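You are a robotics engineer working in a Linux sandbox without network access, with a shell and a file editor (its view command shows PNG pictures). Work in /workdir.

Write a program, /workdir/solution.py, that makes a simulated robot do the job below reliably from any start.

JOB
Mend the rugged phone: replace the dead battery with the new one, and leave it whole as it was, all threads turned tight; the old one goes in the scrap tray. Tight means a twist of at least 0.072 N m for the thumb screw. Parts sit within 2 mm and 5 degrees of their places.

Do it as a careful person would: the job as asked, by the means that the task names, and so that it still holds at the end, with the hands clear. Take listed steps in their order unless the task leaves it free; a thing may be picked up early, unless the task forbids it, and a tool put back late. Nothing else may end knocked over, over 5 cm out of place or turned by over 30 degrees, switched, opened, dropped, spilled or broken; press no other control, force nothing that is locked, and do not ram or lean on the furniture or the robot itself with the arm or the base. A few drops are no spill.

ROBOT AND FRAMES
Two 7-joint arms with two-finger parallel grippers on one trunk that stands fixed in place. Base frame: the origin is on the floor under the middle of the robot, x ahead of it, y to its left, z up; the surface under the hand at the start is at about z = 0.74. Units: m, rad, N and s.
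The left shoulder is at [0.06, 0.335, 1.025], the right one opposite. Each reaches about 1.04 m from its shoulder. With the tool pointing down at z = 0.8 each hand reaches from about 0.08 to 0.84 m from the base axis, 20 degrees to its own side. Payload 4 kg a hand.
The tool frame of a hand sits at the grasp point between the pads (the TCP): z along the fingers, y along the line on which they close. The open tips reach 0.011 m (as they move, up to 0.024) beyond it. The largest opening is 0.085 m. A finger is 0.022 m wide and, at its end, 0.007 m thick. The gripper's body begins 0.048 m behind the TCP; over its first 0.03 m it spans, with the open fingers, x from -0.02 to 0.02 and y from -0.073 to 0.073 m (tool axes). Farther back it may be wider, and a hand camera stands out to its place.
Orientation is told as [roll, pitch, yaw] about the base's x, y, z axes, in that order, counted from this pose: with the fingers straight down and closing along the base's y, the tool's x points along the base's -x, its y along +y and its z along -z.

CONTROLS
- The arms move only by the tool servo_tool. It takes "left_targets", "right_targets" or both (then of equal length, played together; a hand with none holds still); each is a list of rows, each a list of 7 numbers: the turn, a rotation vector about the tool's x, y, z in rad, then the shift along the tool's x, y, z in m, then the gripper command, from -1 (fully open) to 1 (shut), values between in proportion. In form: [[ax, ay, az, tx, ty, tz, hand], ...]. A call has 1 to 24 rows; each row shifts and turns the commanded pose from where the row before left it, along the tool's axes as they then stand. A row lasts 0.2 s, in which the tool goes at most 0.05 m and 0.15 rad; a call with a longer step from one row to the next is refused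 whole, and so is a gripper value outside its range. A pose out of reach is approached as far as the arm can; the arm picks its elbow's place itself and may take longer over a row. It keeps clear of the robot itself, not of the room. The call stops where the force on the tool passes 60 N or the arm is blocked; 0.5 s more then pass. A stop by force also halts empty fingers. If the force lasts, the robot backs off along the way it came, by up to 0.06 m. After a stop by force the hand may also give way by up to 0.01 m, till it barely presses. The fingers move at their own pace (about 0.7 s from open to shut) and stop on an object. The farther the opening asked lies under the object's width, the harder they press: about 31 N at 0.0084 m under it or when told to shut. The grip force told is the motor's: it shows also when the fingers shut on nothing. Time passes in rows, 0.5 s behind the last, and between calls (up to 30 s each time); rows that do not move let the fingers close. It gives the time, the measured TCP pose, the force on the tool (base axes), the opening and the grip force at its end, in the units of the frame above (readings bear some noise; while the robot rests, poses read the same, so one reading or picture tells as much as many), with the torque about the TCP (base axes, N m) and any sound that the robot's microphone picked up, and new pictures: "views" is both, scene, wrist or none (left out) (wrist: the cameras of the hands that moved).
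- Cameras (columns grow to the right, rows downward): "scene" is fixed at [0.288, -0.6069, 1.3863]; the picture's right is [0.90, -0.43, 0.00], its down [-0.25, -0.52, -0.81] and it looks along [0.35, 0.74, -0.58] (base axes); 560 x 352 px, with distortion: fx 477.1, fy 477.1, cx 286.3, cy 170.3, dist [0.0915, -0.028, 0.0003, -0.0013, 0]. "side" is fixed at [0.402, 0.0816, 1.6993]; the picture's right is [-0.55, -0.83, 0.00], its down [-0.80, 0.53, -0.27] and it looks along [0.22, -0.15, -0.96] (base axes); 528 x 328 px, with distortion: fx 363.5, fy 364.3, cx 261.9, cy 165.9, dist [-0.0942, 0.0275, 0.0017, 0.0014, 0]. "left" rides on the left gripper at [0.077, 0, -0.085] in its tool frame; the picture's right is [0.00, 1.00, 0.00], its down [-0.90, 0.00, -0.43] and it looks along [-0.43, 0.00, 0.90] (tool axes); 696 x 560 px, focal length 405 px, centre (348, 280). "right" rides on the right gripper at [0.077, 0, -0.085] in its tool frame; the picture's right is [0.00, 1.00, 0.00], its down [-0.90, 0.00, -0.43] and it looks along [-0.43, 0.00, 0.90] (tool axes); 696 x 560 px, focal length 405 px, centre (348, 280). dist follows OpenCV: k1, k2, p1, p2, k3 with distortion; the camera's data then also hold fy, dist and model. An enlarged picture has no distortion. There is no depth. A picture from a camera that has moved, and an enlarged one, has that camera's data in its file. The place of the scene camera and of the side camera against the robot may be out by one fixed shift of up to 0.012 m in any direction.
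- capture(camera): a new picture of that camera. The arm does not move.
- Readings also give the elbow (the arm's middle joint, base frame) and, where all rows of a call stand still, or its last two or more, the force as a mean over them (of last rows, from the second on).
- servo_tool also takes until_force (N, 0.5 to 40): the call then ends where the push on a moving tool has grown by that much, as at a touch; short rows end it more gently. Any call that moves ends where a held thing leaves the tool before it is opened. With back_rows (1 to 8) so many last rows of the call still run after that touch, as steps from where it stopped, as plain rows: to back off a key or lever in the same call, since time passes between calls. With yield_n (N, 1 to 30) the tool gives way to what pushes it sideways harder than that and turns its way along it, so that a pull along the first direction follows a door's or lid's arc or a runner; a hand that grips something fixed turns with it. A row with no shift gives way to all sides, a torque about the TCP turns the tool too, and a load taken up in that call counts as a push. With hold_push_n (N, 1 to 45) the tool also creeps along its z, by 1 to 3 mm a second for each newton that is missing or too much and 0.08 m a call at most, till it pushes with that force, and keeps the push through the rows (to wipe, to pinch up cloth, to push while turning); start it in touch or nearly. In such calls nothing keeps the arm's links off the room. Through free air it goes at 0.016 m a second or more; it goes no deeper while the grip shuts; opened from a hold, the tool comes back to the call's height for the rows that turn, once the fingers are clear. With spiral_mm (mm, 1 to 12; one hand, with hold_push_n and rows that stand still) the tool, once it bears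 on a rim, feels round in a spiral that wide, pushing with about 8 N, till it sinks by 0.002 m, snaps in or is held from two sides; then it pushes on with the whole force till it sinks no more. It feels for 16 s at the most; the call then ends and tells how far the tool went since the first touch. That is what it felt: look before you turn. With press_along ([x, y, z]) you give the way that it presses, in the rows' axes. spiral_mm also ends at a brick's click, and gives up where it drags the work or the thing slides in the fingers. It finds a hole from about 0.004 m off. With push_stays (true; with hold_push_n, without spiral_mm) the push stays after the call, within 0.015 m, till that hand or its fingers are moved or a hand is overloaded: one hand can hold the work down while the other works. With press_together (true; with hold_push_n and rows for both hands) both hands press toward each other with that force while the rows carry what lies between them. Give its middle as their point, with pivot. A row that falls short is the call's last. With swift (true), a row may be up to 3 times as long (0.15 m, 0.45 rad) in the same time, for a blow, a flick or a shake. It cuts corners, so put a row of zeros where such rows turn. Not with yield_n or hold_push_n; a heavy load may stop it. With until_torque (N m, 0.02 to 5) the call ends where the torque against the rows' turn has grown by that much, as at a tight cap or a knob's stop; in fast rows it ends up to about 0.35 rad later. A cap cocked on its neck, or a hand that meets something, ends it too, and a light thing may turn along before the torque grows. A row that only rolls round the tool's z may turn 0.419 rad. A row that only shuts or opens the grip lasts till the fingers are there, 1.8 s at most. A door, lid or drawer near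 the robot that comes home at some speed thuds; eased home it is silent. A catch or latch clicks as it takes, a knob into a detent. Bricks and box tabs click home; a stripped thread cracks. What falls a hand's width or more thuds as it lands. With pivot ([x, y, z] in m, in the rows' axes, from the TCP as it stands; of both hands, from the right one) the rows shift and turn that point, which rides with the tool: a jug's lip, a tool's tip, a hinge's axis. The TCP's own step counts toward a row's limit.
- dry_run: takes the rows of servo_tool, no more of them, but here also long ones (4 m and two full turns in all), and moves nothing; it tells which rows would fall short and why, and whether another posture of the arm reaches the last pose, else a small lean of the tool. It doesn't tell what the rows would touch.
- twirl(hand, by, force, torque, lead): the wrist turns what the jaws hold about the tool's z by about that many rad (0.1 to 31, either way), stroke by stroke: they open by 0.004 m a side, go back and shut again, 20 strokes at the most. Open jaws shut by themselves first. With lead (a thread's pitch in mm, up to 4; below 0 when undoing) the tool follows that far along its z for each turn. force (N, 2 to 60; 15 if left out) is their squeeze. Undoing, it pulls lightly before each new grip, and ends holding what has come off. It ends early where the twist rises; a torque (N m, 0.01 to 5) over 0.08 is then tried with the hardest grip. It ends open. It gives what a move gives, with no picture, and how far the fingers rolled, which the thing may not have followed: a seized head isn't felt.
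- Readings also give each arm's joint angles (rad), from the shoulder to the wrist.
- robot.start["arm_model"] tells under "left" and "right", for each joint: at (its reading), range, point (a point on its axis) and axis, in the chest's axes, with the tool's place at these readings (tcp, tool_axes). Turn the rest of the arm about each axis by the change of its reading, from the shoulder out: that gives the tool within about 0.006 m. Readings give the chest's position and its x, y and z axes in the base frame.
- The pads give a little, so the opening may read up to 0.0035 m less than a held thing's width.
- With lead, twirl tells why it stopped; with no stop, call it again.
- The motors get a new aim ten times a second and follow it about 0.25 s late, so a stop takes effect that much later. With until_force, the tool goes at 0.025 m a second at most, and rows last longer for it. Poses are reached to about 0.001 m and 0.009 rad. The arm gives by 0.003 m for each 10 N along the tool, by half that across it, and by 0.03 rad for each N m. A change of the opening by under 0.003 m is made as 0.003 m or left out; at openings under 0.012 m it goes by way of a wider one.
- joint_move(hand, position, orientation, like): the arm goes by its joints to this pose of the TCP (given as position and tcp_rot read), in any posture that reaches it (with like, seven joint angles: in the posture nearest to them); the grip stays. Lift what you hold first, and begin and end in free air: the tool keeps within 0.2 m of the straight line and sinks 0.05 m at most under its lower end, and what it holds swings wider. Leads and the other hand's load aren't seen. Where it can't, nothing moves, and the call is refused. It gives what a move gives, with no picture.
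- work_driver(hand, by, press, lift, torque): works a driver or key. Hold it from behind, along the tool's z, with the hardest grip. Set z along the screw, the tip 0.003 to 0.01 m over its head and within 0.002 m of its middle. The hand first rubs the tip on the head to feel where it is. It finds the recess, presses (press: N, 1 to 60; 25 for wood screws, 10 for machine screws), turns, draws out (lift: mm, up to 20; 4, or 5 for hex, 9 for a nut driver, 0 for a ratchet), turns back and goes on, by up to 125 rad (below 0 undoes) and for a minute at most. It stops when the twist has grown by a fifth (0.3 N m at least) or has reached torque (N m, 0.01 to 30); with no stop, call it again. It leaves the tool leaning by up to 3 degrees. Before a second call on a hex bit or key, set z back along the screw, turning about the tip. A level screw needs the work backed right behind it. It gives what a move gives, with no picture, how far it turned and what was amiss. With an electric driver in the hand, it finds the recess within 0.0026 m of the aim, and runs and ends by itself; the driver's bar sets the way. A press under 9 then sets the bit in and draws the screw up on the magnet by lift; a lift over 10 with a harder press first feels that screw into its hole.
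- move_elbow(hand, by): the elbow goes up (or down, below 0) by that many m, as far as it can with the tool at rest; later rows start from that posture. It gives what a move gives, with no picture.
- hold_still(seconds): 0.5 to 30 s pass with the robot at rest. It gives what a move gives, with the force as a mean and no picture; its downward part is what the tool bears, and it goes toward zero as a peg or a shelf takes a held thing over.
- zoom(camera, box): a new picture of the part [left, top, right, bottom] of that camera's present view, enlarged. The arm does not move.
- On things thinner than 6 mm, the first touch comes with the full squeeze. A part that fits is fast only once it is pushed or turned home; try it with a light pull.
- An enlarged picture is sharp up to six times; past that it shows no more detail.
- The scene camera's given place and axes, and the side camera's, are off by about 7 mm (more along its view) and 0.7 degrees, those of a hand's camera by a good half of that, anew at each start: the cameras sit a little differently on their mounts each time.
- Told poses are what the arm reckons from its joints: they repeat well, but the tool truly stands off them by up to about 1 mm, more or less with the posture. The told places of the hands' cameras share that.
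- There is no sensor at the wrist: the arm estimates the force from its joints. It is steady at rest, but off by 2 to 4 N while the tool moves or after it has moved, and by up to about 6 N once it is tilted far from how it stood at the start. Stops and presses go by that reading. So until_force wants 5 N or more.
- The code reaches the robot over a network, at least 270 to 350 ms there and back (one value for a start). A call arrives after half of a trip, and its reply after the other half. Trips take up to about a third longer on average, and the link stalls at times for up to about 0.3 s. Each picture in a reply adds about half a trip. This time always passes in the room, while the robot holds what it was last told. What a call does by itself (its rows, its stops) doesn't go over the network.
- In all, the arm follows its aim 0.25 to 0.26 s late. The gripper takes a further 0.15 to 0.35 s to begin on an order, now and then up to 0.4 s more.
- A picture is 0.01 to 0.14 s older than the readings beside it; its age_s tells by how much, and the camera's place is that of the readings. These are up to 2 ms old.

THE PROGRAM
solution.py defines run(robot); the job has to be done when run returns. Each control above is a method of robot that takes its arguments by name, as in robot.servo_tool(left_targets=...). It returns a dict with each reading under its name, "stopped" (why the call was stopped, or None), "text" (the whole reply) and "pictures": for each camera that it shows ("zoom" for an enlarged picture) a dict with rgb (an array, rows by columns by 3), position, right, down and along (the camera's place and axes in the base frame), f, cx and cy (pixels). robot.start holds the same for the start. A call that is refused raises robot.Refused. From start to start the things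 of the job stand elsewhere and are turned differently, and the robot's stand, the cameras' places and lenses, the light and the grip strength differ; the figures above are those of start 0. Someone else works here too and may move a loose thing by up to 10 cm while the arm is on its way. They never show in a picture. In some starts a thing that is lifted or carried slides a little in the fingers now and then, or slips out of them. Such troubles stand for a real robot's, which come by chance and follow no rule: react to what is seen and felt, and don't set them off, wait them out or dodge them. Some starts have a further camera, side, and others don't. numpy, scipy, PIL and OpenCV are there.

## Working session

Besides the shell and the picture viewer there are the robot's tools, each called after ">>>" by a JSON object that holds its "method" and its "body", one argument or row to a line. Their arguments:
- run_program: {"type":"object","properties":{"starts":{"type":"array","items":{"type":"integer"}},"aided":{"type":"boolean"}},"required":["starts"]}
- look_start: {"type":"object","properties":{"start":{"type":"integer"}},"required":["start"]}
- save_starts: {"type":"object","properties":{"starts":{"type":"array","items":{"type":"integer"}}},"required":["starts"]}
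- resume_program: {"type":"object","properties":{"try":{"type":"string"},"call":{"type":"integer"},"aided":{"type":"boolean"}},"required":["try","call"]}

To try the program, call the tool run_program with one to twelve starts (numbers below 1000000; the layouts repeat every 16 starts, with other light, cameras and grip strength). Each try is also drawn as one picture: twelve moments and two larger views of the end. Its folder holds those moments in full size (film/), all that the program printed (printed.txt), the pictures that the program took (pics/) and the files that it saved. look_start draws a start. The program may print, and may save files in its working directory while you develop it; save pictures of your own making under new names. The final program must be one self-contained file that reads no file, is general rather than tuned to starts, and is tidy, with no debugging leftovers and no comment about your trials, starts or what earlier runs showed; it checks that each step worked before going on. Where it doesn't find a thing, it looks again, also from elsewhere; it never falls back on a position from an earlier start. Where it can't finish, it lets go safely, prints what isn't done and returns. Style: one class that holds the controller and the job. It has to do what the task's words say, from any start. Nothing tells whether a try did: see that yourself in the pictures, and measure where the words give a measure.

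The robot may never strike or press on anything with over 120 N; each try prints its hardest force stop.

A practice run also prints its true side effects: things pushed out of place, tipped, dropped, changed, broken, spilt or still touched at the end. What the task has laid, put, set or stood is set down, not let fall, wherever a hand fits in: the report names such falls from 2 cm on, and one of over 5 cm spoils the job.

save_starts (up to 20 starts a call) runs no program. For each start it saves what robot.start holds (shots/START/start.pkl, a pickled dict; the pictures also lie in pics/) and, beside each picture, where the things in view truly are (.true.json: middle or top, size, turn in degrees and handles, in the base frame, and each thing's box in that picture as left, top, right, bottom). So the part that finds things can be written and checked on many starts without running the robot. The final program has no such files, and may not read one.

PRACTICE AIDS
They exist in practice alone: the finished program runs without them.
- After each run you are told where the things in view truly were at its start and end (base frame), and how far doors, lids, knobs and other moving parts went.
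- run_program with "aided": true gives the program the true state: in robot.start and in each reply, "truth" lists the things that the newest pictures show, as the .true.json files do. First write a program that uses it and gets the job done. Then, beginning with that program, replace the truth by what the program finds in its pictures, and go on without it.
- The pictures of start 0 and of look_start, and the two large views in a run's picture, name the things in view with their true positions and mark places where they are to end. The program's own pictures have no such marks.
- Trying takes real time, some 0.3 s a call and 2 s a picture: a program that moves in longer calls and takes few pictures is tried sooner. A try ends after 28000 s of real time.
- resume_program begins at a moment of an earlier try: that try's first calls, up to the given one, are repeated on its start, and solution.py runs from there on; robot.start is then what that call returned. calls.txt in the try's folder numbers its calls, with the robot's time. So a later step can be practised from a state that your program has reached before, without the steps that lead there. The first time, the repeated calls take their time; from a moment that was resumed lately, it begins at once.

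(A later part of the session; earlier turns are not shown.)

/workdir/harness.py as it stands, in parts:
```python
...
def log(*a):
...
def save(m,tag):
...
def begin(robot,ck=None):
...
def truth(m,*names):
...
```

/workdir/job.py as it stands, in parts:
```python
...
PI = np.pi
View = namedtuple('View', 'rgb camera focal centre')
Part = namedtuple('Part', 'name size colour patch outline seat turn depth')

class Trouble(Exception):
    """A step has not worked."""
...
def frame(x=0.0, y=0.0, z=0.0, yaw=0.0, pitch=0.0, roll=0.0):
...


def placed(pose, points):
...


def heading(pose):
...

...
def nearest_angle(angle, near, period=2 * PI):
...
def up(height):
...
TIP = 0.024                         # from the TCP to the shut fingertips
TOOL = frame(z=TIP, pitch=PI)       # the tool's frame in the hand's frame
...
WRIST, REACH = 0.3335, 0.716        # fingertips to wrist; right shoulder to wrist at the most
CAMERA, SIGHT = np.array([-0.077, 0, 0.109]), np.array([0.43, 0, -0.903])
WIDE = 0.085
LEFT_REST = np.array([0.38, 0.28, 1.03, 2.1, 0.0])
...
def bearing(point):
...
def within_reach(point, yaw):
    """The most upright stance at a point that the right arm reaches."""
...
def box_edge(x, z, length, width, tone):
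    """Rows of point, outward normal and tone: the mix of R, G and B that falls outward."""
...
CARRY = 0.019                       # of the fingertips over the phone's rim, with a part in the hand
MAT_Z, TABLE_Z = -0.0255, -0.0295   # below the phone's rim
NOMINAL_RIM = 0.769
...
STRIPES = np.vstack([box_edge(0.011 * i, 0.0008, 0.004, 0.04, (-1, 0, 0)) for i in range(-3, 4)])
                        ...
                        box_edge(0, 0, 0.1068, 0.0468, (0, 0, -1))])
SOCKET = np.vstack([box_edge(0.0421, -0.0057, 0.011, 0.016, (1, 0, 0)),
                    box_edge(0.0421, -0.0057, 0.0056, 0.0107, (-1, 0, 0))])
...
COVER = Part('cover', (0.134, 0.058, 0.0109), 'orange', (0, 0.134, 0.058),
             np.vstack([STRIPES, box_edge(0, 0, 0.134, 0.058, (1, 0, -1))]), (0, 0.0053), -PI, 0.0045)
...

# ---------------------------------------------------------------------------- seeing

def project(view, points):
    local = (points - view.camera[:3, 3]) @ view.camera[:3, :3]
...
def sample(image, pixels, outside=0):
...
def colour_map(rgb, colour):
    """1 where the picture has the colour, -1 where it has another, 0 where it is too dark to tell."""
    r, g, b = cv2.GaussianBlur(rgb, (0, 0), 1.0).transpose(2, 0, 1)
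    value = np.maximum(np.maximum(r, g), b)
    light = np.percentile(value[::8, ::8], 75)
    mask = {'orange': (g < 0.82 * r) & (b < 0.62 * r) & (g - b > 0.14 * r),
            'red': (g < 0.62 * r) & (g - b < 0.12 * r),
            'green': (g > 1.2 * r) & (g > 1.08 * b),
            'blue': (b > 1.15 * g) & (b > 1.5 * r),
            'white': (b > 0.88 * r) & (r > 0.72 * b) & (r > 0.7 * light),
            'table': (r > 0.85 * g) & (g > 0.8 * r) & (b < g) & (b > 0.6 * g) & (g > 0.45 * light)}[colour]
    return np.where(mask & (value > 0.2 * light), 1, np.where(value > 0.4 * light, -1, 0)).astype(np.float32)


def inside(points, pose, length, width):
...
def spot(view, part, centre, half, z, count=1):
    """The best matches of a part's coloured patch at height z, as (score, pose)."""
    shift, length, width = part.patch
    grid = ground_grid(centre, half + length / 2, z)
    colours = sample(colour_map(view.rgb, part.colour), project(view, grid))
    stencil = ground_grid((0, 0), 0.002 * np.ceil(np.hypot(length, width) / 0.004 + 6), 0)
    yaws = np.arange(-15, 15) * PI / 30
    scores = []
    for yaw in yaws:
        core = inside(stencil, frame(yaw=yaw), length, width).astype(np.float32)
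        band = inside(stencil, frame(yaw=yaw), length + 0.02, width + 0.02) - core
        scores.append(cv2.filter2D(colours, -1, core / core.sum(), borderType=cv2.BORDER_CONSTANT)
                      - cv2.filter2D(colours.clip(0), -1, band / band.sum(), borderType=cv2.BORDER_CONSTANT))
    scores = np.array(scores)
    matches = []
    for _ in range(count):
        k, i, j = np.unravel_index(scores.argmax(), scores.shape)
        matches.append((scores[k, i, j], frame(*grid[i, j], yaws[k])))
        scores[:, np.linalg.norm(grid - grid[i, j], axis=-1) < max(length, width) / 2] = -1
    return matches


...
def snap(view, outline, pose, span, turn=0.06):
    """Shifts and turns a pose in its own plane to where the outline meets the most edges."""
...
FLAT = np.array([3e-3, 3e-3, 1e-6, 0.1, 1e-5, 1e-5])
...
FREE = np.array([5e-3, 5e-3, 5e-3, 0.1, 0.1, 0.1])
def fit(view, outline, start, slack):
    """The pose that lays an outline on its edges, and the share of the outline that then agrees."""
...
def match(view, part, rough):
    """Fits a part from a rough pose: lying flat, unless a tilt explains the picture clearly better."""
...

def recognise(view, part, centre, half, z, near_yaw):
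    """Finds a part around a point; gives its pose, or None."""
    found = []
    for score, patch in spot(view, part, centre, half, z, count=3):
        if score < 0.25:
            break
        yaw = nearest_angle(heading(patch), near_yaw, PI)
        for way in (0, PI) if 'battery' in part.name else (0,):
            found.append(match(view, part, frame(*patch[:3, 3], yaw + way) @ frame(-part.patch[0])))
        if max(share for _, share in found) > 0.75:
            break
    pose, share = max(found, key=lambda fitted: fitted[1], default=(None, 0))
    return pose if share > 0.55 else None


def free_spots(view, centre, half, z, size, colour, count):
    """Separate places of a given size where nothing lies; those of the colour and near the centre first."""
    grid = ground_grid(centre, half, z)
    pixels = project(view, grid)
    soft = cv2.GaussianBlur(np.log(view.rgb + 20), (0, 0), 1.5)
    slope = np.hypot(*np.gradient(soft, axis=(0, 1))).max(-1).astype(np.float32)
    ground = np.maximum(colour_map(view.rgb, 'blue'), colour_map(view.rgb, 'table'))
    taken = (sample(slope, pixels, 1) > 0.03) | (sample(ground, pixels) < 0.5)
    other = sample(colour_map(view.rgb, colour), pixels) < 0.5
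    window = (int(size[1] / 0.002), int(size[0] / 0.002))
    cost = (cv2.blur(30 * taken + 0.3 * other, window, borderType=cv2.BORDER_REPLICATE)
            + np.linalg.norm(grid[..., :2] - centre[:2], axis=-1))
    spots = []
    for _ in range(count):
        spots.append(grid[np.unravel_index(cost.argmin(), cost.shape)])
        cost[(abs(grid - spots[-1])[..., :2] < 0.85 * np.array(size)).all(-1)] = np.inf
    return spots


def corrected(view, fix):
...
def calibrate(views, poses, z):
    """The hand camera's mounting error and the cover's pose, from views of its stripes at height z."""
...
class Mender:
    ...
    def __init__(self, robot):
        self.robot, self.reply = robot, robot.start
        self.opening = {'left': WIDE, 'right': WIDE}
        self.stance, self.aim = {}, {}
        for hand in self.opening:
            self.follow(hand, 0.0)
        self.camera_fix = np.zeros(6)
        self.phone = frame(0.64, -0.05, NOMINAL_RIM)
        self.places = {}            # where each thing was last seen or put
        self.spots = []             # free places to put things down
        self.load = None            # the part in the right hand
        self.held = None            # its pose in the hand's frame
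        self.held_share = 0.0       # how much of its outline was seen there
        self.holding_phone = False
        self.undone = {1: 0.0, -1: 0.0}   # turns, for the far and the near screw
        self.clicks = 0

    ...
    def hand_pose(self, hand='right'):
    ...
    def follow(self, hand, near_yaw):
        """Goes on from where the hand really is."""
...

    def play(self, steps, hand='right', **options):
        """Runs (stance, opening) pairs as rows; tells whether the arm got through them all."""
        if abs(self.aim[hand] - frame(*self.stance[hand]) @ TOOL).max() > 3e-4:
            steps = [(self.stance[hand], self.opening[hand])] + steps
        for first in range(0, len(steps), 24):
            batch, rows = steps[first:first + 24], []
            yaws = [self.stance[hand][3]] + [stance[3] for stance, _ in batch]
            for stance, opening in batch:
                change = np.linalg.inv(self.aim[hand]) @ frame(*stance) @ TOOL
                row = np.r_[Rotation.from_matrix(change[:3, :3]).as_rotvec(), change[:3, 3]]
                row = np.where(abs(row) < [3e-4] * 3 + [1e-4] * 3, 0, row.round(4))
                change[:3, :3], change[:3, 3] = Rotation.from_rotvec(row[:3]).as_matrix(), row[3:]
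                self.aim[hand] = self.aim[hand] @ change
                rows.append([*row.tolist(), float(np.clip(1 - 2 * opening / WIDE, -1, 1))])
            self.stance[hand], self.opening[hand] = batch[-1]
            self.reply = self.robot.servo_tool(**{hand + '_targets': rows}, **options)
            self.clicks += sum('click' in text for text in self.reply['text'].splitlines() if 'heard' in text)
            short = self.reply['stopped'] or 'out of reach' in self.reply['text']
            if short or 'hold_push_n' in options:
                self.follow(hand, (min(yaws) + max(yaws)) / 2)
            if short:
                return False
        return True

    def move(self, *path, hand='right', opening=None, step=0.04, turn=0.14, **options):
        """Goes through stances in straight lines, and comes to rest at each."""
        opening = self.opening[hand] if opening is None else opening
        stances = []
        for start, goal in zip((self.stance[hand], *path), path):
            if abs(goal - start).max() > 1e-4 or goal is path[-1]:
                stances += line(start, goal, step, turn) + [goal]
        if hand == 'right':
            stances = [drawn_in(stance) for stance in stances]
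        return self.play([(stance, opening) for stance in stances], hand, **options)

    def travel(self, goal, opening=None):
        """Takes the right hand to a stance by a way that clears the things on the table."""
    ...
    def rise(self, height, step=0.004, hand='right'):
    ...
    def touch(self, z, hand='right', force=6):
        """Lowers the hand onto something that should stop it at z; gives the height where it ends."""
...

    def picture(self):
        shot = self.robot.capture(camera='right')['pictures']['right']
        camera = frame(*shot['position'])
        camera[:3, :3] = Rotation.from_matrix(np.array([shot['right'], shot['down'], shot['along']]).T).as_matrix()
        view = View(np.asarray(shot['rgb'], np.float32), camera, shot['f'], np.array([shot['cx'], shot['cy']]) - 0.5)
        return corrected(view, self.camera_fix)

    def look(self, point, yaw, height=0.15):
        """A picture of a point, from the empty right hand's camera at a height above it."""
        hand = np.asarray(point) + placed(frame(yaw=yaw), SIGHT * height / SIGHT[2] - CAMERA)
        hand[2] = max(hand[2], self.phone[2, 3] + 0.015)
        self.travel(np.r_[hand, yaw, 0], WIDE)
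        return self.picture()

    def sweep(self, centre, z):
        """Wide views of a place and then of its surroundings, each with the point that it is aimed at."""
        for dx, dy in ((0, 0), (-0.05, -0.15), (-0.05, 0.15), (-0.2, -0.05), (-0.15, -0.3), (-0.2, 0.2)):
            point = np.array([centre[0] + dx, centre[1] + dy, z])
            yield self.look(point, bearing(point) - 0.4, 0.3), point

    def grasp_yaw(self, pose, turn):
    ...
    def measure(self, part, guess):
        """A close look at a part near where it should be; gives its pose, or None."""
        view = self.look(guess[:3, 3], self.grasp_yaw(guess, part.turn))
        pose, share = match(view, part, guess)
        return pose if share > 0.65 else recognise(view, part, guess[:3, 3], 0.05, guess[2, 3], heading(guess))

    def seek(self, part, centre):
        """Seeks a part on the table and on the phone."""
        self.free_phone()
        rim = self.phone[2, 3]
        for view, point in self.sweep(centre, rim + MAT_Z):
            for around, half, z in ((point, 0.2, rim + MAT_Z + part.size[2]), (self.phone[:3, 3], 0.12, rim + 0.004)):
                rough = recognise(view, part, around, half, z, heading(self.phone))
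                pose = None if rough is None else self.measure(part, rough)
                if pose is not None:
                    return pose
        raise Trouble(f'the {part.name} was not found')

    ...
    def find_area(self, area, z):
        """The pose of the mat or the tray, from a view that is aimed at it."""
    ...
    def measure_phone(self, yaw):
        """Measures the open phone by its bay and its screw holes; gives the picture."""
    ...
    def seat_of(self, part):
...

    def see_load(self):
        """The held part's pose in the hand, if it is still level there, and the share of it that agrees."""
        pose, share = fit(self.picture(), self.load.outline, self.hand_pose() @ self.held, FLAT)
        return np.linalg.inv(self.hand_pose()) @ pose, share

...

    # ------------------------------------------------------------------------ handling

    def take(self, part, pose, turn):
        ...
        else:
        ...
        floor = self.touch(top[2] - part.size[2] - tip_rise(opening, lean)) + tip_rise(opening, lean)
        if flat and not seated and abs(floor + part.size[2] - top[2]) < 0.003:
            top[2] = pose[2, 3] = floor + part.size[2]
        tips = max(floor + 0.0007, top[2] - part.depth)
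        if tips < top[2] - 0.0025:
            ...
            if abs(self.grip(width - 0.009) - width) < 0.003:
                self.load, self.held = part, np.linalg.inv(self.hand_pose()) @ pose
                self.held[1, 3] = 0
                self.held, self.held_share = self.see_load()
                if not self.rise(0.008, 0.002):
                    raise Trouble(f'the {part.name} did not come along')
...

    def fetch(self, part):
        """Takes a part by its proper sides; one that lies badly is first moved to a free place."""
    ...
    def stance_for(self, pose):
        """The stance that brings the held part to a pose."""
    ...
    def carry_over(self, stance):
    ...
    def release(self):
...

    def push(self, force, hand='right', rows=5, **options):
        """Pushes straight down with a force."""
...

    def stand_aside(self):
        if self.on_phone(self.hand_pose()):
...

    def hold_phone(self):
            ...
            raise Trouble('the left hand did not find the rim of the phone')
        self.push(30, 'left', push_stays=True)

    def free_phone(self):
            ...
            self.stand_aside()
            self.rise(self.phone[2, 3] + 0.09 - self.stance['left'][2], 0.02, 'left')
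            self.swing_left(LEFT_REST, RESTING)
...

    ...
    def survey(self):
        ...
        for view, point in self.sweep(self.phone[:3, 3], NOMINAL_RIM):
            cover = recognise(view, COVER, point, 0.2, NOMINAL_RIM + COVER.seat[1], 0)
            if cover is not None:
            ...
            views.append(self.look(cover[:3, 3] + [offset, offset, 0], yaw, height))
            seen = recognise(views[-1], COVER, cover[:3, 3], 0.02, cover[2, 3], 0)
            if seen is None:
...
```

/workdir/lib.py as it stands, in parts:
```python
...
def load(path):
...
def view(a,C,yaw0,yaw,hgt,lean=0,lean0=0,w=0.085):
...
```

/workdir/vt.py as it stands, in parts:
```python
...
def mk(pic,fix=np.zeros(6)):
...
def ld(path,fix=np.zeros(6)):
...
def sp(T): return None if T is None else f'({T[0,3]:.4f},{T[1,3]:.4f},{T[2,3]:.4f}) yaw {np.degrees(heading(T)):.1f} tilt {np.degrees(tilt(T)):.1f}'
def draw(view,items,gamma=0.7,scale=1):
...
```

```bash
cd /workdir && ls runs/026_start1/pics | head -50 | tr '\n' ' '; cat > t6.py <<'EOF'
from vt import *
s=pickle.load(open('shots/1/start.pkl','rb'))
def hp(r): 
    a,b,c=r['right_tcp_rot']; return frame(*r['right_position'],c,b,a)@frame(z=-TIP)
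M=np.linalg.inv(hp(s))@mk(s['pictures']['right']).camera; print(M)
n,d=pickle.load(open('runs/026_start1/ck_connector.pkl','rb'))
ims=[]
for f in sorted(glob.glob('runs/026_start1/pics/*right.png')):
    v=ld(f); H=v.camera@np.linalg.inv(M); print(f[-13:],(H@TOOL)[:3,3])
EOF
python3 t6.py
```

```text
133_right.json 133_right.png 135_right.json 135_right.png 138_right.json 138_right.png 145_right.json 145_right.png 150_right.json 150_right.png 159_right.json 159_right.png 160_right.json 160_right.png 163_right.json 163_right.png 165_right.json 165_right.png 171_right.json 171_right.png 180_right.json 180_right.png 185_right.json 185_right.png 190_right.json 190_right.png 193_right.json 193_right.png 200_right.json 200_right.png 202_right.json 202_right.png 204_right.json 204_right.png 206_right.json 206_right.png 212_right.json 212_right.png 215_right.json 215_right.png [[-0.0005  0.9025  0.4308 -0.077 ]
 [ 1.      0.0008 -0.0006 -0.0017]
 [-0.0009  0.4308 -0.9025  0.1087]
 [ 0.      0.      0.      1.    ]]
133_right.png [ 0.4386 -0.1925  0.8161]
135_right.png [ 0.6133 -0.0249  0.8343]
138_right.png [ 0.5932 -0.2186  0.9188]
145_right.png [ 0.6046 -0.0177  0.8338]
150_right.png [ 0.6061 -0.0233  0.789 ]
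159_right.png [ 0.6366 -0.2625  0.8143]
160_right.png [ 0.6366 -0.2625  0.8143]
163_right.png [ 0.5947 -0.218   0.9193]
165_right.png [ 0.6423 -0.0251  0.8341]
171_right.png [ 0.6467 -0.024   0.7894]
180_right.png [ 0.6802 -0.2577  0.8157]
185_right.png [ 0.6218 -0.0301  0.8349]
190_right.png [ 0.6136 -0.0238  0.7773]
193_right.png [0.586  0.1394 0.8119]
200_right.png [ 0.6217 -0.0303  0.8347]
202_right.png [ 0.5755 -0.2142  0.9592]
204_right.png [ 0.6256 -0.2023  0.816 ]
206_right.png [ 0.6253 -0.2024  0.8162]
212_right.png [ 0.6291 -0.197   0.7644]
215_right.png [ 0.6115 -0.0235  0.8119]
```

```bash
cd /workdir && cat > t7.py <<'EOF'
from vt import *
import re,sys
for run in sys.argv[1:]:
    F=[f for f in sorted(glob.glob(f'runs/{run}/pics/*right.png')) if '000_' not in f]
    L=open(f'runs/{run}/log.txt').read().split('\n'); last=None; caps=[]
    for l in L:
        m=re.search(r'\[\d+\] r\d+ .*p=(\[.*?\]) e=.* r=(\[.*?\])',l)
        if m: last=(eval(m.group(1)),eval(m.group(2)))
        if l.endswith('capture'): caps.append(last)
    F=F[-len(caps):]
    print(run)
    for f,(p,r) in zip(F,caps):
        H=frame(*p,r[2],r[1],r[0])@frame(z=-TIP); C=ld(f).camera
        N=H.copy(); N[:3,3]=placed(H,CAMERA); N[:3,:3]=H[:3,:3]@np.array([[0,1,0],[0.9025,0,0.4308],[0.4308,0,-0.9025]]).T
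        print(f[-13:-10],np.array(p),r[2],((C[:3,3]-N[:3,3])*1e3).round(1),(Rotation.from_matrix(C[:3,:3]@N[:3,:3].T).as_rotvec()*1e3).round(1))
for i in range(16):
    s=pickle.load(open(f'shots/{i}/start.pkl','rb'))
    print(i,[((np.array(s['pictures'][h]['position'])-s[h+'_position']-[-0.077,0,0.085])*1e3).round(1) for h in('left','right')],s['pictures']['right']['along'])
EOF
python3 t7.py 025_start1 026_start1 025_start4
```

```text
025_start1
004 [ 0.574  -0.0535  0.9842] 0.051 [ 0.3 -1.4 -0.6] [ 0.5 -0.1  1.1]
007 [ 0.5388 -0.0725  0.9099] 0.002 [ 0.4 -1.3 -0.4] [-0.5  0.2  0.2]
009 [ 0.6216 -0.0222  0.8384] 0.002 [ 0.4 -1.6 -0.1] [-0.3 -0.4  0.7]
012 [ 0.6173 -0.0275  0.838 ] -1.571 [ 0.1 -1.7 -0.3] [-0.9 -0.8  1.5]
015 [ 0.6185 -0.0131  0.8383] 1.569 [ 0.2 -1.6 -0.4] [-1.  -0.3  1.3]
017 [ 0.6033 -0.0537  0.8777] 3.138 [ 0.1 -1.3 -0.1] [-0.6 -0.7  0.4]
020 [ 0.6153 -0.0205  0.8385] 3.138 [-0.1 -1.8 -0.3] [ 0.1 -1.   1.2]
111 [ 0.5597 -0.0222  0.8182] 0.398 [ 0.5 -1.3 -0.7] [-0.2 -0.2  0.9]
113 [ 0.402  -0.1872  0.9145] -0.038 [ 0.3 -1.5  0. ] [-0.7  0.7 -0.2]
115 [ 0.6135 -0.0216  0.84  ] -3.138 [ 0.  -1.8 -0.5] [-1.  -0.9  0.4]
122 [ 0.6192 -0.0214  0.7898] -3.136 [-0.2 -1.2 -0.4] [-1.4 -0.4  0. ]
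131 [ 0.4387 -0.1892  0.8163] -3.138 [-0.1 -1.1 -0.6] [-1.4  0.   1.6]
132 [ 0.4387 -0.1892  0.8163] -3.138 [-0.  -1.1 -0.5] [-1.4 -0.2  1.8]
134 [ 0.6133 -0.0214  0.8342] -3.138 [-0.  -1.4 -0.2] [-0.9 -0.8  0.6]
137 [ 0.5925 -0.2183  0.9188] -0.216 [ 0.3 -1.5 -0.3] [-1.4  0.2 -1. ]
026_start1
135 [ 0.6135 -0.0211  0.8346] -3.136 [-0.2 -2.  -0.6] [-1.4 -0.4  0. ]
138 [ 0.5927 -0.2189  0.9191] -0.217 [ 0.1 -1.4 -0.7] [-1.4 -0.7  1.1]
145 [ 0.6064 -0.0162  0.8337] 1.576 [-0.  -1.4 -0.1] [-0.7 -0.9  1.4]
150 [ 0.6074 -0.0219  0.7891] 1.571 [ 0.5 -1.4 -0.3] [-0.7  0.5 -0.1]
159 [ 0.6381 -0.2611  0.8143] 1.571 [ 0.3 -1.2 -0.1] [-2.3 -0.2  0.7]
160 [ 0.6381 -0.2611  0.8143] 1.571 [ 0.3 -1.2 -0.1] [-2.3 -0.3  0.8]
163 [ 0.594  -0.2181  0.9192] -0.222 [ 0.3 -1.6 -0.2] [-0.8  0.2  1.2]
165 [ 0.6422 -0.0217  0.8343] 3.14 [ 0.  -1.6 -0.5] [-1.1 -0.9  0.4]
171 [ 0.6466 -0.0206  0.7895] -3.134 [ 0.  -1.6 -0.3] [ 0.1 -1.6  0.3]
180 [ 0.6805 -0.2544  0.8162] -3.135 [-0.3 -1.5 -0.8] [-0.  -0.3  1.3]
185 [ 0.6201 -0.0283  0.835 ] -1.569 [-0.1 -1.7 -0.5] [-1.  -0.2  0.7]
190 [ 0.6115 -0.0223  0.7775] -1.569 [ 0.3 -1.5 -0.5] [ 0.2 -0.5  0.5]
193 [0.584  0.1412 0.8116] -1.569 [ 0.1 -1.8  0. ] [ 0.3 -1.2  0.8]
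200 [ 0.62   -0.0285  0.8346] -1.569 [-0.2 -1.7 -0.2] [-0.2 -1.   0.9]
202 [ 0.5748 -0.2144  0.9597] -0.216 [ 0.5 -1.4 -0.7] [-0.8  1.1 -0.4]
204 [ 0.6241 -0.1997  0.8159] -2.183 [-0.  -1.6 -0.2] [-0.6 -0.9  0.1]
206 [ 0.6238 -0.1999  0.8162] -2.183 [-0.  -1.5 -0.3] [-0.6 -0.8  0.1]
212 [ 0.6275 -0.1943  0.7646] -2.175 [ 0.1 -1.6 -0.4] [-0.6 -1.2  0.4]
215 [ 0.6096 -0.0219  0.8119] -1.569 [ 0.  -1.6 -0.3] [ 0.7 -0.8  0.4]
025_start4
004 [ 0.5741 -0.053   0.9834] 0.059 [-0.6 -1.3 -0.2] [ 2.   1.9 -0.1]
007 [ 0.6398 -0.1145  0.9107] -0.002 [-0.7 -1.  -0.2] [1.  1.  1.2]
009 [ 0.7124 -0.069   0.8423] 0.0 [-0.3 -1.3 -0.7] [ 1.5  1.4 -1.2]
012 [ 0.7139 -0.0737  0.842 ] -1.569 [-0.5 -1.  -0.5] [ 2.1  1.4 -0.1]
015 [ 0.7124 -0.0683  0.8416] 1.572 [-0.5 -0.7 -0.5] [-0.1  1.8  0.4]
017 [ 0.7085 -0.0997  0.8819] 3.141 [-0.9 -0.8 -0.9] [-0.2  0.8 -0.2]
020 [ 0.7152 -0.0764  0.8423] 3.141 [-0.9 -1.  -0.5] [ 0.2  0.5 -0.3]
166 [ 0.6646 -0.0724  0.8185] 0.253 [-0.4 -1.  -0.9] [-0.1  2.4  0.1]
168 [ 0.5019 -0.2227  0.9156] -0.18 [-0.2 -0.9 -0.3] [-0.1  2.4 -0.7]
171 [ 0.715  -0.0735  0.8401] 3.135 [-0.6 -1.  -0.4] [ 0.9  1.9 -0.8]
0 [array([-0.1, -0.7, -0.7]), array([ 1.5,  0.2, -0.5])] [ 0.4308  0.0017 -0.9025]
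1 [array([ 3.1,  0. , -7.1]), array([-0. , -1.7, -0.3])] [ 0.4308 -0.0006 -0.9025]
2 [array([ 0.2,  0.9, -0.7]), array([-0.9,  0.4, -0.3])] [ 0.4291  0.0012 -0.9032]
3 [array([-0.2, -0.1, -0.4]), array([ 0.1, -1.4, -0.6])] [ 0.4307 -0.0001 -0.9025]
4 [array([-0.2,  0.3, -0.9]), array([-0.2, -1.2, -0.5])] [ 0.429   0.0019 -0.9033]
5 [array([-0.1, -0.4, -0.2]), array([ 1.1, -1. , -0.4])] [ 0.4294  0.0015 -0.9032]
6 [array([-0.2,  0.1, -0.6]), array([-0.5, -0.8, -0.4])] [ 0.4316  0.003  -0.9021]
7 [array([ 0.2, -0.2, -0.5]), array([ 0.7,  0.7, -0.6])] [ 0.4309  0.001  -0.9024]
8 [array([-0.1, -0.7, -0.7]), array([ 1.4, -0.2, -0.2])] [ 0.4306  0.0015 -0.9025]
9 [array([ 0.1,  0.1, -0.6]), array([-0.3, -1.2, -0.4])] [ 0.4313 -0.0008 -0.9022]
10 [array([ 0.2,  0.5, -0.7]), array([-1.5, -0.3, -0.4])] [ 0.4314  0.0009 -0.9021]
11 [array([ 0.2, -0.8, -0.4]), array([ 1. ,  0.1, -0.6])] [ 0.4331 -0.001  -0.9014]
12 [array([ 0.3,  0.4, -0.5]), array([-1.1, -0.6, -0.4])] [ 0.4312  0.0009 -0.9022]
13 [array([-0.4,  0.1, -0.6]), array([ 0.7, -1.4, -0.6])] [ 0.4325  0.0015 -0.9016]
14 [array([ 0.6,  0.5, -0.5]), array([-1.2,  0.7, -0.5])] [ 0.432   0.0026 -0.9019]
15 [array([ 0.5, -0.4, -0.6]), array([-0.6,  0.9, -0.6])] [ 0.432  -0.0007 -0.9019]
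```

```bash
cd /workdir && cat > t8.py <<'EOF'
from vt import *
import re,sys
MOUNT=np.eye(4); MOUNT[:3,3]=CAMERA; MOUNT[:3,:3]=np.array([[0,1,0],[0.9025,0,0.4308],[0.4308,0,-0.9025]]).T
MOUNT[:3,:3]=Rotation.from_matrix(MOUNT[:3,:3]).as_matrix()
def views(run):
    F=[f for f in sorted(glob.glob(f'runs/{run}/pics/*right.png')) if '000_' not in f]
    L=open(f'runs/{run}/log.txt').read().split('\n'); last=None; caps=[]
    for l in L:
        m=re.search(r'\[\d+\] r\d+ .*p=(\[.*?\]) e=.* r=(\[.*?\])',l)
        if m: last=(eval(m.group(1)),eval(m.group(2)))
        if l.endswith('capture'): caps.append(last)
    F=F[-len(caps):]
    H=[frame(*p,r[2],r[1],r[0])@frame(z=-TIP) for p,r in caps]
    return [ld(f) for f in F],H,F
if __name__=='__main__':
  for run in ('025_start1','025_start4'):
    V,H,F=views(run)
    for mode in 'AB':
        W=[v._replace(camera=h@MOUNT) for v,h in zip(V,H)] if mode=='A' else V
        cover=recognise(W[0],COVER,(0.64,-0.05),0.2,0.7743,0); poses=[]
        for v in W[1:7]:
            seen=recognise(v,COVER,cover[:3,3],0.02,cover[2,3],0); poses.append(fit(v,STRIPES,seen,FREE)[0])
        fix,c,e=calibrate(W[1:7],poses,0.7752); print(mode,fix,sp(c),e)
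        R=np.array([fit(corrected(v,fix),STRIPES,c,FLAT)[0][:2,3]-c[:2,3] for v in W[1:7]]); print((R*1e3).round(2).T)
EOF
python3 t8.py
```

```text
A [-0.      0.0039 -0.0012  0.0059  0.0031  0.006 ] (0.6190,-0.0198,0.7752) yaw 0.2 tilt 0.0 0.23995516653544188
[[ 0.    0.06 -0.03 -0.07 -0.01  0.08]
 [ 0.02 -0.22 -0.    0.03 -0.01  0.11]]
B [-0.0001  0.0036 -0.0014  0.0077  0.0028  0.0045] (0.6193,-0.0215,0.7752) yaw 0.1 tilt 0.0 0.32658231888740386
[[ 0.01  0.12 -0.06 -0.12  0.01  0.08]
 [ 0.14 -0.17  0.03 -0.21  0.36  0.04]]
A [-0.0031 -0.0013  0.002   0.0067 -0.003  -0.0016] (0.7185,-0.0686,0.7752) yaw 0.1 tilt 0.0 0.14094809880138065
[[-0.01 -0.02 -0.    0.   -0.01  0.03]
 [-0.09  0.09 -0.39  0.05 -0.11  0.17]]
B [-0.0029 -0.0013  0.0014  0.0084 -0.005  -0.0024] (0.7177,-0.0695,0.7752) yaw -0.0 tilt 0.0 0.13519572527630214
[[ 0.   -0.04  0.04  0.01  0.   -0.02]
 [-0.02 -0.3   0.06 -0.   -0.04  0.14]]
```

```bash
cd /workdir && cat > t9.py <<'EOF'
from t8 import *
V,H,F=views('025_start1')
W=[v._replace(camera=h@MOUNT) for v,h in zip(V,H)]
cover=recognise(W[0],COVER,(0.64,-0.05),0.2,0.7743,0)
poses=[fit(v,STRIPES,recognise(v,COVER,cover[:3,3],0.02,cover[2,3],0),FREE)[0] for v in W[1:7]]
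fix,c,e=calibrate(W[1:7],poses,0.7750); np.save('fixA1.npy',fix)
V,H,F=views('026_start1'); W={f[-13:-10]:(corrected(v._replace(camera=h@MOUNT),fix),h) for v,h,f in zip(V,H,F)}
ims=[]
for k,part,z,turn in (('150',BRACKET,0.0041,-PI/2),('171',CONNECTOR,0.0037,PI),('190',DEAD_BATTERY,0.0106,PI/2),('193',DEAD_BATTERY,0.0106,PI/2),('212',NEW_BATTERY,0.0106,PI/2),('215',NEW_BATTERY,0.0106,PI/2)):
    v,h=W[k]; p,s=fit(v,part.outline,h@frame(0,0,z,turn),FLAT); print(k,sp(np.linalg.inv(h)@p),s)
    if 'batt' in part.name:
        p2,s=fit(v,part.outline[-48:],h@frame(0,0,z,turn),FLAT); print('   label',sp(np.linalg.inv(h)@p2),s)
    im=draw(v,[(part.outline,p)],scale=2); ims.append(im[200:800,396:996])
vis.save(ims,3)
EOF
python3 t9.py
```

```text
150 (0.0000,-0.0000,0.0041) yaw -89.8 tilt 0.0 0.5454545454545454
171 (-0.0003,-0.0002,0.0037) yaw 180.0 tilt 0.0 0.6153846153846154
190 (-0.0012,0.0000,0.0106) yaw 90.1 tilt 0.0 0.32
   label (-0.0012,0.0000,0.0106) yaw 90.1 tilt 0.0 1.0
193 (-0.0014,0.0000,0.0106) yaw 90.1 tilt 0.0 0.64
   label (-0.0012,0.0000,0.0106) yaw 90.1 tilt 0.0 1.0
212 (-0.0005,0.0000,0.0106) yaw 90.1 tilt 0.0 0.8733333333333333
   label (-0.0003,0.0000,0.0106) yaw 90.0 tilt 0.0 1.0
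215 (-0.0004,0.0000,0.0106) yaw 90.0 tilt 0.0 0.6933333333333334
   label (-0.0003,0.0000,0.0106) yaw 90.0 tilt 0.0 1.0
```

View /workdir/v.png

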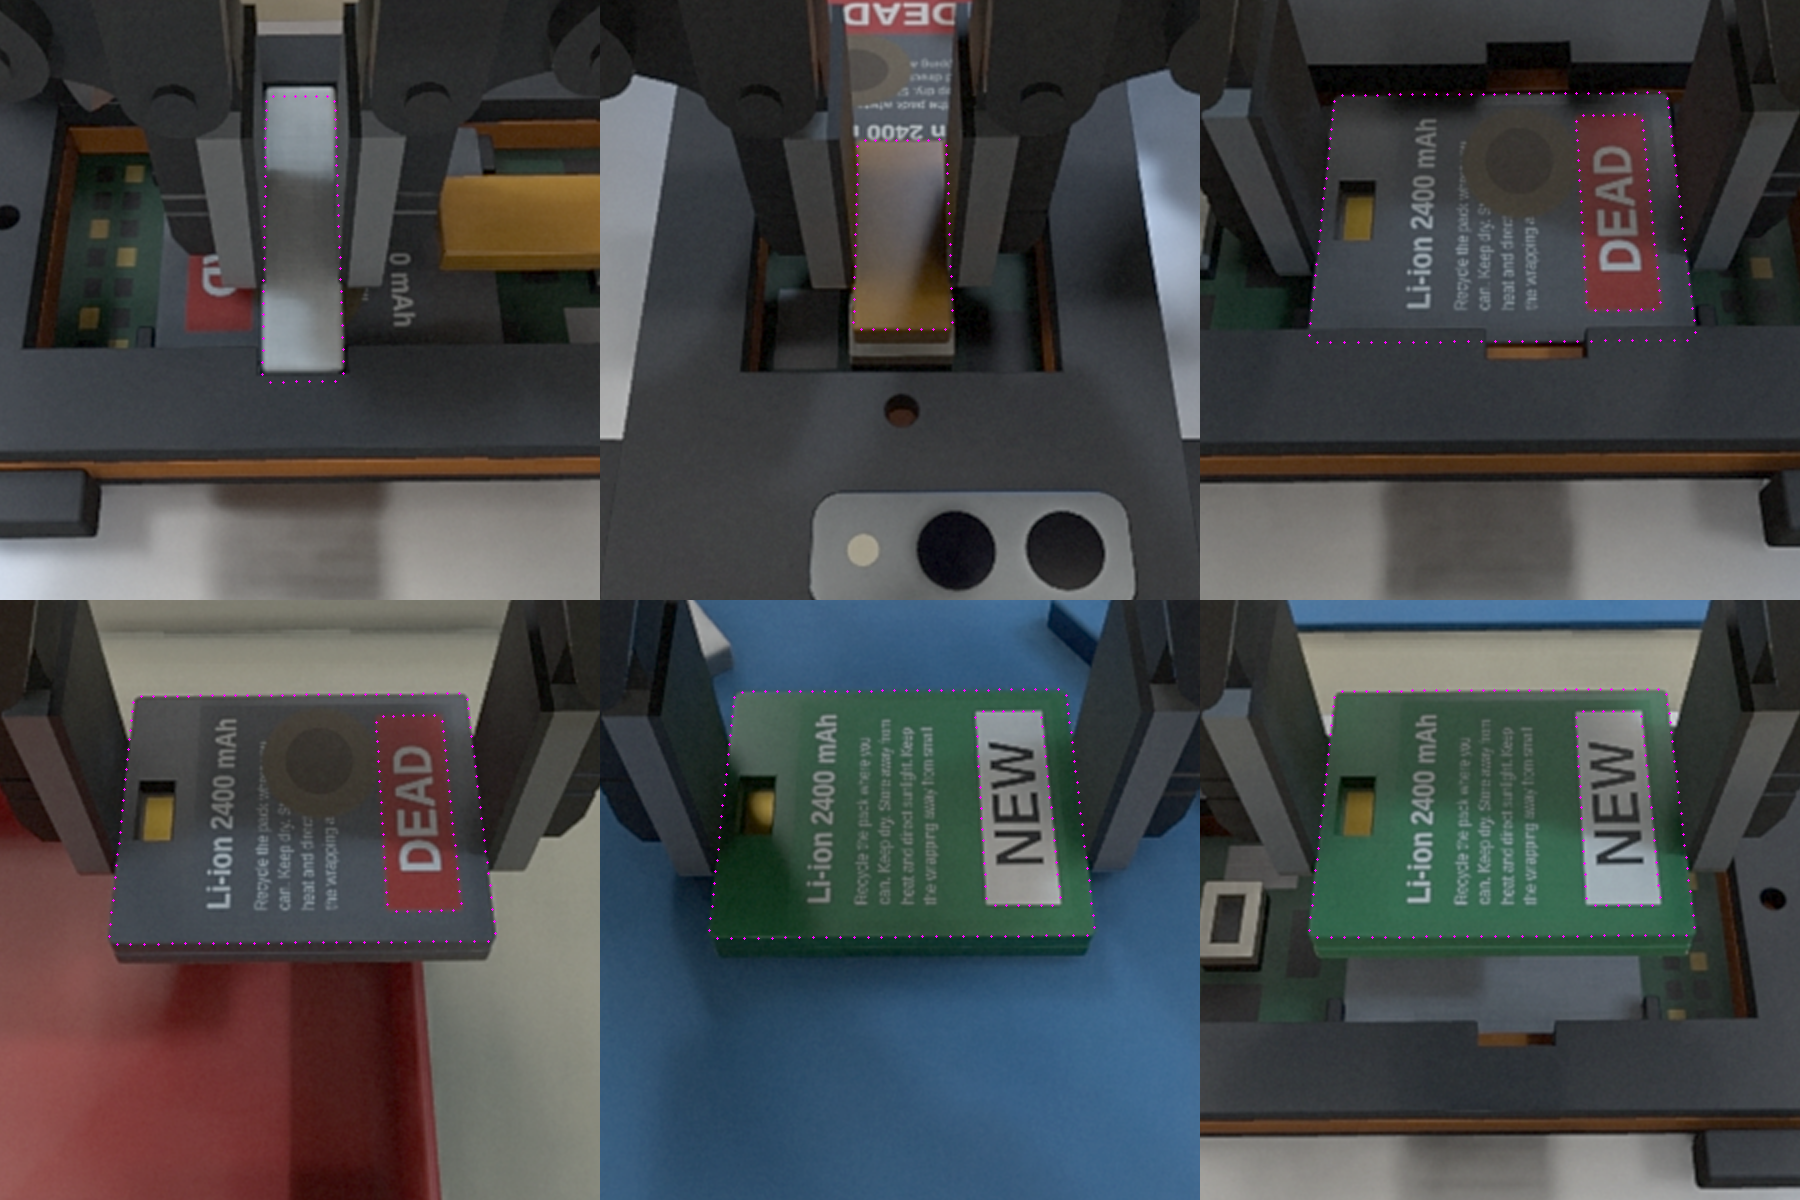

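```bash
cd /workdir && python3 - <<'EOF'
s=open('job.py').read()
def rep(a,b):
    global s
    assert s.count(a)==1,(s.count(a),a)
    s=s.replace(a,b)
def block(a,b,new):
    global s
    i=s.index(a); j=s.index(b,i) if b else len(s); s=s[:i]+new+s[j:]
rep("CAMERA, SIGHT = np.array([-0.077, 0, 0.109]), np.array([0.43, 0, -0.903])\n",
    "CAMERA = frame(-0.077, 0, 0.109, PI / 2, 0, PI - 0.4454)   # right, down and along, in the hand's frame\n")
rep("'name size colour patch outline seat turn depth'","'name size colour outline marks seat turn depth'")
block("SOCKET = ","\n\n# ---------------------------------------------------------------------------- seeing",'''BRACKET_EDGE = box_edge(0, 0, 0.0118, 0.0539, (0.7, 0.3, 0))
CONNECTOR_EDGE = box_edge(0, 0, 0.0359, 0.0149, (1, -0.3, -0.7))
COVER_EDGE = np.vstack([STRIPES, box_edge(0, 0, 0.134, 0.058, (1, 0, -1))])
NEW_LABEL = box_edge(-0.0173, 0.0002, 0.0105, 0.0355, (1, 0, 0))
DEAD_LABEL = box_edge(-0.0173, 0.0002, 0.0105, 0.0355, (1, -1, 0))

# marks: the edges that show best; seat: x and z in the phone's frame;
# turn: the hand's heading against the part's; depth: of the fingertips below the top face.
COVER = Part('cover', (0.134, 0.058, 0.0109), 'orange', COVER_EDGE, COVER_EDGE, (0, 0.0053), -PI, 0.0045)
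BRACKET = Part('bracket', (0.012, 0.054, 0.005), 'white', BRACKET_EDGE, BRACKET_EDGE,
               (-0.012, -0.0005), -1.5 * PI, 0.0042)
CONNECTOR = Part('connector', (0.036, 0.015, 0.008), 'warm', CONNECTOR_EDGE, CONNECTOR_EDGE,
                 (0.0281, -0.0005), -PI, 0.0043)
NEW_BATTERY = Part('new battery', (0.054, 0.045, 0.007), 'green',
                   np.vstack([NEW_LABEL, box_edge(0, 0, 0.054, 0.045, (-0.3, 1, -0.5))]), NEW_LABEL,
                   (-0.008, -0.0056), -0.5 * PI, 0.0045)
DEAD_BATTERY = Part('dead battery', (0.054, 0.045, 0.007), 'grey',
                    np.vstack([DEAD_LABEL, DEAD_LABEL, box_edge(0, 0, 0.054, 0.045, (-0.7, 0, -0.3))]), DEAD_LABEL,
                    (-0.008, -0.0056), -0.5 * PI, 0.0045)
TRAY = Part('scrap tray', (0.11, 0.13, 0.026), 'red', *[None] * 5)
MAT = Part('mat', (0.216, 0.216, 0.004), 'blue', *[None] * 5)
''')
rep("""            'red': (g""","""            'warm': (g < 0.88 * r) & (b < 0.8 * r) & (g - b > 0.04 * r),
            'grey': (np.minimum(r, b) > 0.78 * value) & (value < 0.72 * light),
            'red': (g""")
rep("""    \"\"\"The best matches of a part's coloured patch at height z, as (score, pose).\"\"\"
    shift, length, width = part.patch
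""","""    \"\"\"The best matches of a part's coloured top at height z, as (score, pose).\"\"\"
    length, width = part.size[:2]
""")
block("def recognise(","def free_spots(",'''def recognise(view, part, near, half):
    """Finds a part at the height of a pose and up to a distance from it; gives its pose, or None."""
    found = [match(view, part, near)]
    for score, patch in spot(view, part, near[:3, 3], half, near[2, 3], count=3):
        if score > 0.25 and max(share for _, share in found) < 0.9:
            yaw = nearest_angle(heading(patch), heading(near), PI)
            found += [match(view, part, frame(*patch[:3, 3], yaw + way))
                      for way in ((0,) if part.marks is part.outline else (0, PI))]
    pose, share = max(found, key=lambda fitted: fitted[1])
    return pose if share > 0.6 else None


def slide_along(view, marks, pose, direction):
    """How far a part lies off a pose in one direction, by the edges that face that way; None if unseen."""
    marks = marks[marks[:, 3:6] @ pose[:3, :3].T @ direction > 0.9]
    shifts = np.arange(-0.003, 0.003, 0.00005)
    points = placed(pose, marks[:, :3]) + shifts[:, None, None] * direction
    soft = cv2.GaussianBlur(view.rgb, (0, 0), 1.0)
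    inner, outer = (sample(soft, project(view, points + side * direction)) for side in (-0.0004, 0.0004))
    fall = ((inner - outer) * marks[:, 6:]).sum(-1).mean(1)
    return shifts[fall.argmax()] if fall.max() > 8 else None


''')
block("    def play(self","    def move(self",'''    def play(self, steps, hand='right', **options):
        """Runs (stance, opening) pairs as rows; tells whether the arm got through them all."""
        if abs(self.aim[hand] - frame(*self.stance[hand]) @ TOOL)[:3, :3].max() > 5e-4:
            steps = [(self.stance[hand], self.opening[hand])] + steps
        for first in range(0, len(steps), 24):
            batch, rows = steps[first:first + 24], []
            path = np.array([self.stance[hand]] + [stance for stance, _ in batch])
            for stance, opening in batch:
                change = np.linalg.inv(self.aim[hand]) @ frame(*stance) @ TOOL
                row = np.r_[Rotation.from_matrix(change[:3, :3]).as_rotvec(), change[:3, 3]]
                row = np.where(abs(row) < [3e-4] * 3 + [1e-4] * 3, 0, row.round(4))
                change[:3, :3], change[:3, 3] = Rotation.from_rotvec(row[:3]).as_matrix(), row[3:]
                self.aim[hand] = self.aim[hand] @ change
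                rows.append([*row.tolist(), float(np.clip(1 - 2 * opening / WIDE, -1, 1))])
            self.stance[hand], self.opening[hand] = batch[-1]
            self.reply = self.robot.servo_tool(**{hand + '_targets': rows}, **options)
            self.clicks += sum('click' in text for text in self.reply['text'].splitlines() if 'heard' in text)
            if self.reply['stopped'] or 'out of reach' in self.reply['text']:
                self.follow(hand, (path[:, 3].min() + path[:, 3].max()) / 2)
                if "row's line" in (self.reply['stopped'] or ''):
                    way = np.linspace(path[:-1], path[1:], 200).reshape(-1, 5)
                    self.stance[hand] = way[np.linalg.norm((way - self.stance[hand]) * [1, 1, 1, 0.2, 0.2], axis=1).argmin()]
                    self.aim[hand] = frame(*self.stance[hand]) @ TOOL
                return False
        return True

''')
block("    def picture(self):","    def sweep(",'''    def picture(self):
        shot = self.robot.capture(camera='right')['pictures']['right']
        return corrected(View(np.asarray(shot['rgb'], np.float32), self.hand_pose() @ CAMERA, shot['f'],
                              np.array([shot['cx'], shot['cy']]) - 0.5), self.camera_fix)

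    def look(self, point, yaw, height=0.15):
        """A picture of a point, from the empty right hand's camera at a height above it."""
        hand = point + placed(frame(yaw=yaw), CAMERA[:3, 2] * height / CAMERA[2, 2] - CAMERA[:3, 3])
        hand[2] = max(hand[2], self.phone[2, 3] + 0.015)
        self.travel(np.r_[hand, yaw, 0], WIDE)
        return self.picture()

''')
rep("""        pose, share = match(view, part, guess)
        return pose if share > 0.65 else recognise(view, part, guess[:3, 3], 0.05, guess[2, 3], heading(guess))
""","""        pose, share = fit(view, part.marks, snap(view, part.marks, guess, 0.004), FLAT)
        return pose if share > 0.85 else recognise(view, part, guess, 0.05)
""")
rep("rough = recognise(view, part, around, half, z, heading(self.phone))","rough = recognise(view, part, frame(*around[:2], z, heading(self.phone)), half)")
rep("cover = recognise(view, COVER, point, 0.2, NOMINAL_RIM + COVER.seat[1], 0)","cover = recognise(view, COVER, frame(*point + [0, 0, COVER.seat[1]]), 0.2)")
rep("seen = recognise(views[-1], COVER, cover[:3, 3], 0.02, cover[2, 3], 0)","seen = recognise(views[-1], COVER, cover, 0.02)")
block("    def see_load(self):","    # ------------------------------------------------------------------------ handling",'''    def load_offset(self):
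        """How far the held part lies off its assumed place along the hand's x; None if it isn't seen."""
        hand = self.hand_pose()
        return slide_along(self.picture(), self.load.marks, hand @ self.held, hand[:3, 0])

''')
rep("        self.held_share = 0.0       # how much of its outline was seen there\n","")
block("        if flat and not seated and abs(floor","        tips = max(",'''        error = floor + part.size[2] - top[2]
        if flat and not seated and abs(error) < 0.004:
            sight = placed(frame(yaw=self.grasp_yaw(pose, part.turn)), CAMERA[:3, 2])
            top[:3] = pose[:3, 3] = pose[:3, 3] + sight * error / sight[2]
''')
rep("""                self.load, self.held = part, np.linalg.inv(self.hand_pose()) @ pose
                self.held[1, 3] = 0
                self.held, self.held_share = self.see_load()
""","""                x, _, z = placed(np.linalg.inv(self.hand_pose()), pose[:3, 3])
                self.load, self.held = part, frame(x, 0, z, pitch=-lean if flat else 0) @ frame(yaw=heading(pose) - yaw)
                self.held[0, 3] += self.load_offset() or 0.0
""")
rep("        self.push(30, 'left', push_stays=True)\n","""        down = -self.aim['left'][2, :3]
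        self.play([(self.stance['left'], 0.0)] * 5, 'left', hold_push_n=30, press_along=down.tolist(), push_stays=True)
""")
block("    def push(self","    def stand_aside","")
rep("self.rise(self.phone[2, 3] + 0.09 - self.stance['left'][2], 0.02, 'left')","self.rise(0.1, 0.02, 'left')")
s+='''
    def scrap_battery(self):
        """Sets the dead battery down in the scrap tray."""
        part, floor = DEAD_BATTERY, self.phone[2, 3] + MAT_Z
        for attempt in range(2):
            tray = self.find_area(TRAY, floor + TRAY.size[2] / 2)
            pose = self.places[part.name]
            if inside(pose[:3, 3], tray, 0.13, 0.15):
                pose = recognise(self.look(pose[:3, 3], bearing(pose[:3, 3]) - 0.4, 0.22), part, pose, 0.05)
                if pose is not None and inside(pose[:3, 3], tray, 0.09, 0.11) and pose[2, 3] < floor + 0.018:
                    self.places[part.name] = pose
                    return
            if attempt:
                raise Trouble('the dead battery is not in the tray')
            self.fetch(part)
            point = [*tray[:2, 3], self.phone[2, 3] + CARRY + 0.01]
            yaws = (nearest_angle(heading(tray) + self.stance['right'][3], self.stance['right'][3], PI / 2), bearing(point) - PI)
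            stance = next((s for s in (within_reach(point, yaw) for yaw in yaws) if abs(s[4]) < 0.1), within_reach(point, yaws[1]))
            self.rise(point[2] - self.stance['right'][2], 0.02)
            self.travel(stance)
            resting = floor + part.size[2] - self.held[2, 3] + part.size[1] / 2 * abs(np.sin(stance[4]))
            if self.touch(resting) > resting + 0.012:
                raise Trouble('the dead battery met something above the floor of the tray')
            self.release()
'''
open('job.py','w').write(s)
EOF
python3 -c "
from job import *
print(CAMERA.round(4))"
cat > solution.py <<'EOF'
import sys; sys.path.insert(0,'/workdir')
from harness import *
def probe(m,part,offs,force=6):
    seat=m.seat_of(part)
    for o in offs:
        st=m.stance_for(seat@frame(o[0]/1e3,o[1]/1e3))
        hov=st+up(-part.seat[1]+part.size[2]+0.002) if part is not COVER else st+up(0.008)
        m.move(hov,step=0.004); m.travel(hov) if 0 else None
        a=np.linalg.inv(seat)@m.hand_pose()@m.held
        z=m.touch(st[2],force=force)
        b=np.linalg.inv(seat)@m.hand_pose()@m.held
        print(part.name,o,'hover',(a[:2,3]*1e3).round(1),'end',(b[:3,3]*1e3).round(1),m.reply['right_wrist_force'],m.clicks)
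        m.move(m.stance['right']+up(hov[2]-m.stance['right'][2]),step=0.004)
def run(robot):
    m=begin(robot,'/workdir/runs/026_start1/ck_connector.pkl')
    m.camera_fix=np.load('/workdir/fixA1.npy'); m.phone[1,3]+=0.0016
    for k in m.places: m.places[k]=m.places[k].copy(); m.places[k][1,3]+=0.0016
    m.places['bracket']=frame(0.638,-0.2669,0.7492); m.places['connector']=frame(0.685,-0.2541,0.7522,0.1)
    m.follow('right',m.stance['right'][3])
    m.scrap_battery(); truth(m,'dead','tray'); save(m,'scrap')
    m.measure_phone(-PI/2); log(sp(m.phone))
    m.places[NEW_BATTERY.name]=frame(0.627,-0.194,0.7512,-0.61)
    m.fetch(NEW_BATTERY)
    m.carry_over(m.stance_for(m.seat_of(NEW_BATTERY))); m.load_offset()
    save(m,'newbat')
    probe(m,NEW_BATTERY,[(0,0),(0.6,0),(1.2,0),(2,0),(-0.6,0),(-1.2,0),(-2,0),(0,0.6),(0,1.2),(0,2),(0,-0.6),(0,-1.2),(0,-2),(0,0)]); m.load_offset()
    save(m,'probed')
EOF
```

```text
[[ 0.      0.9024  0.4308 -0.077 ]
 [ 1.     -0.     -0.      0.    ]
 [ 0.      0.4308 -0.9024  0.109 ]
 [ 0.      0.      0.      1.    ]]
```

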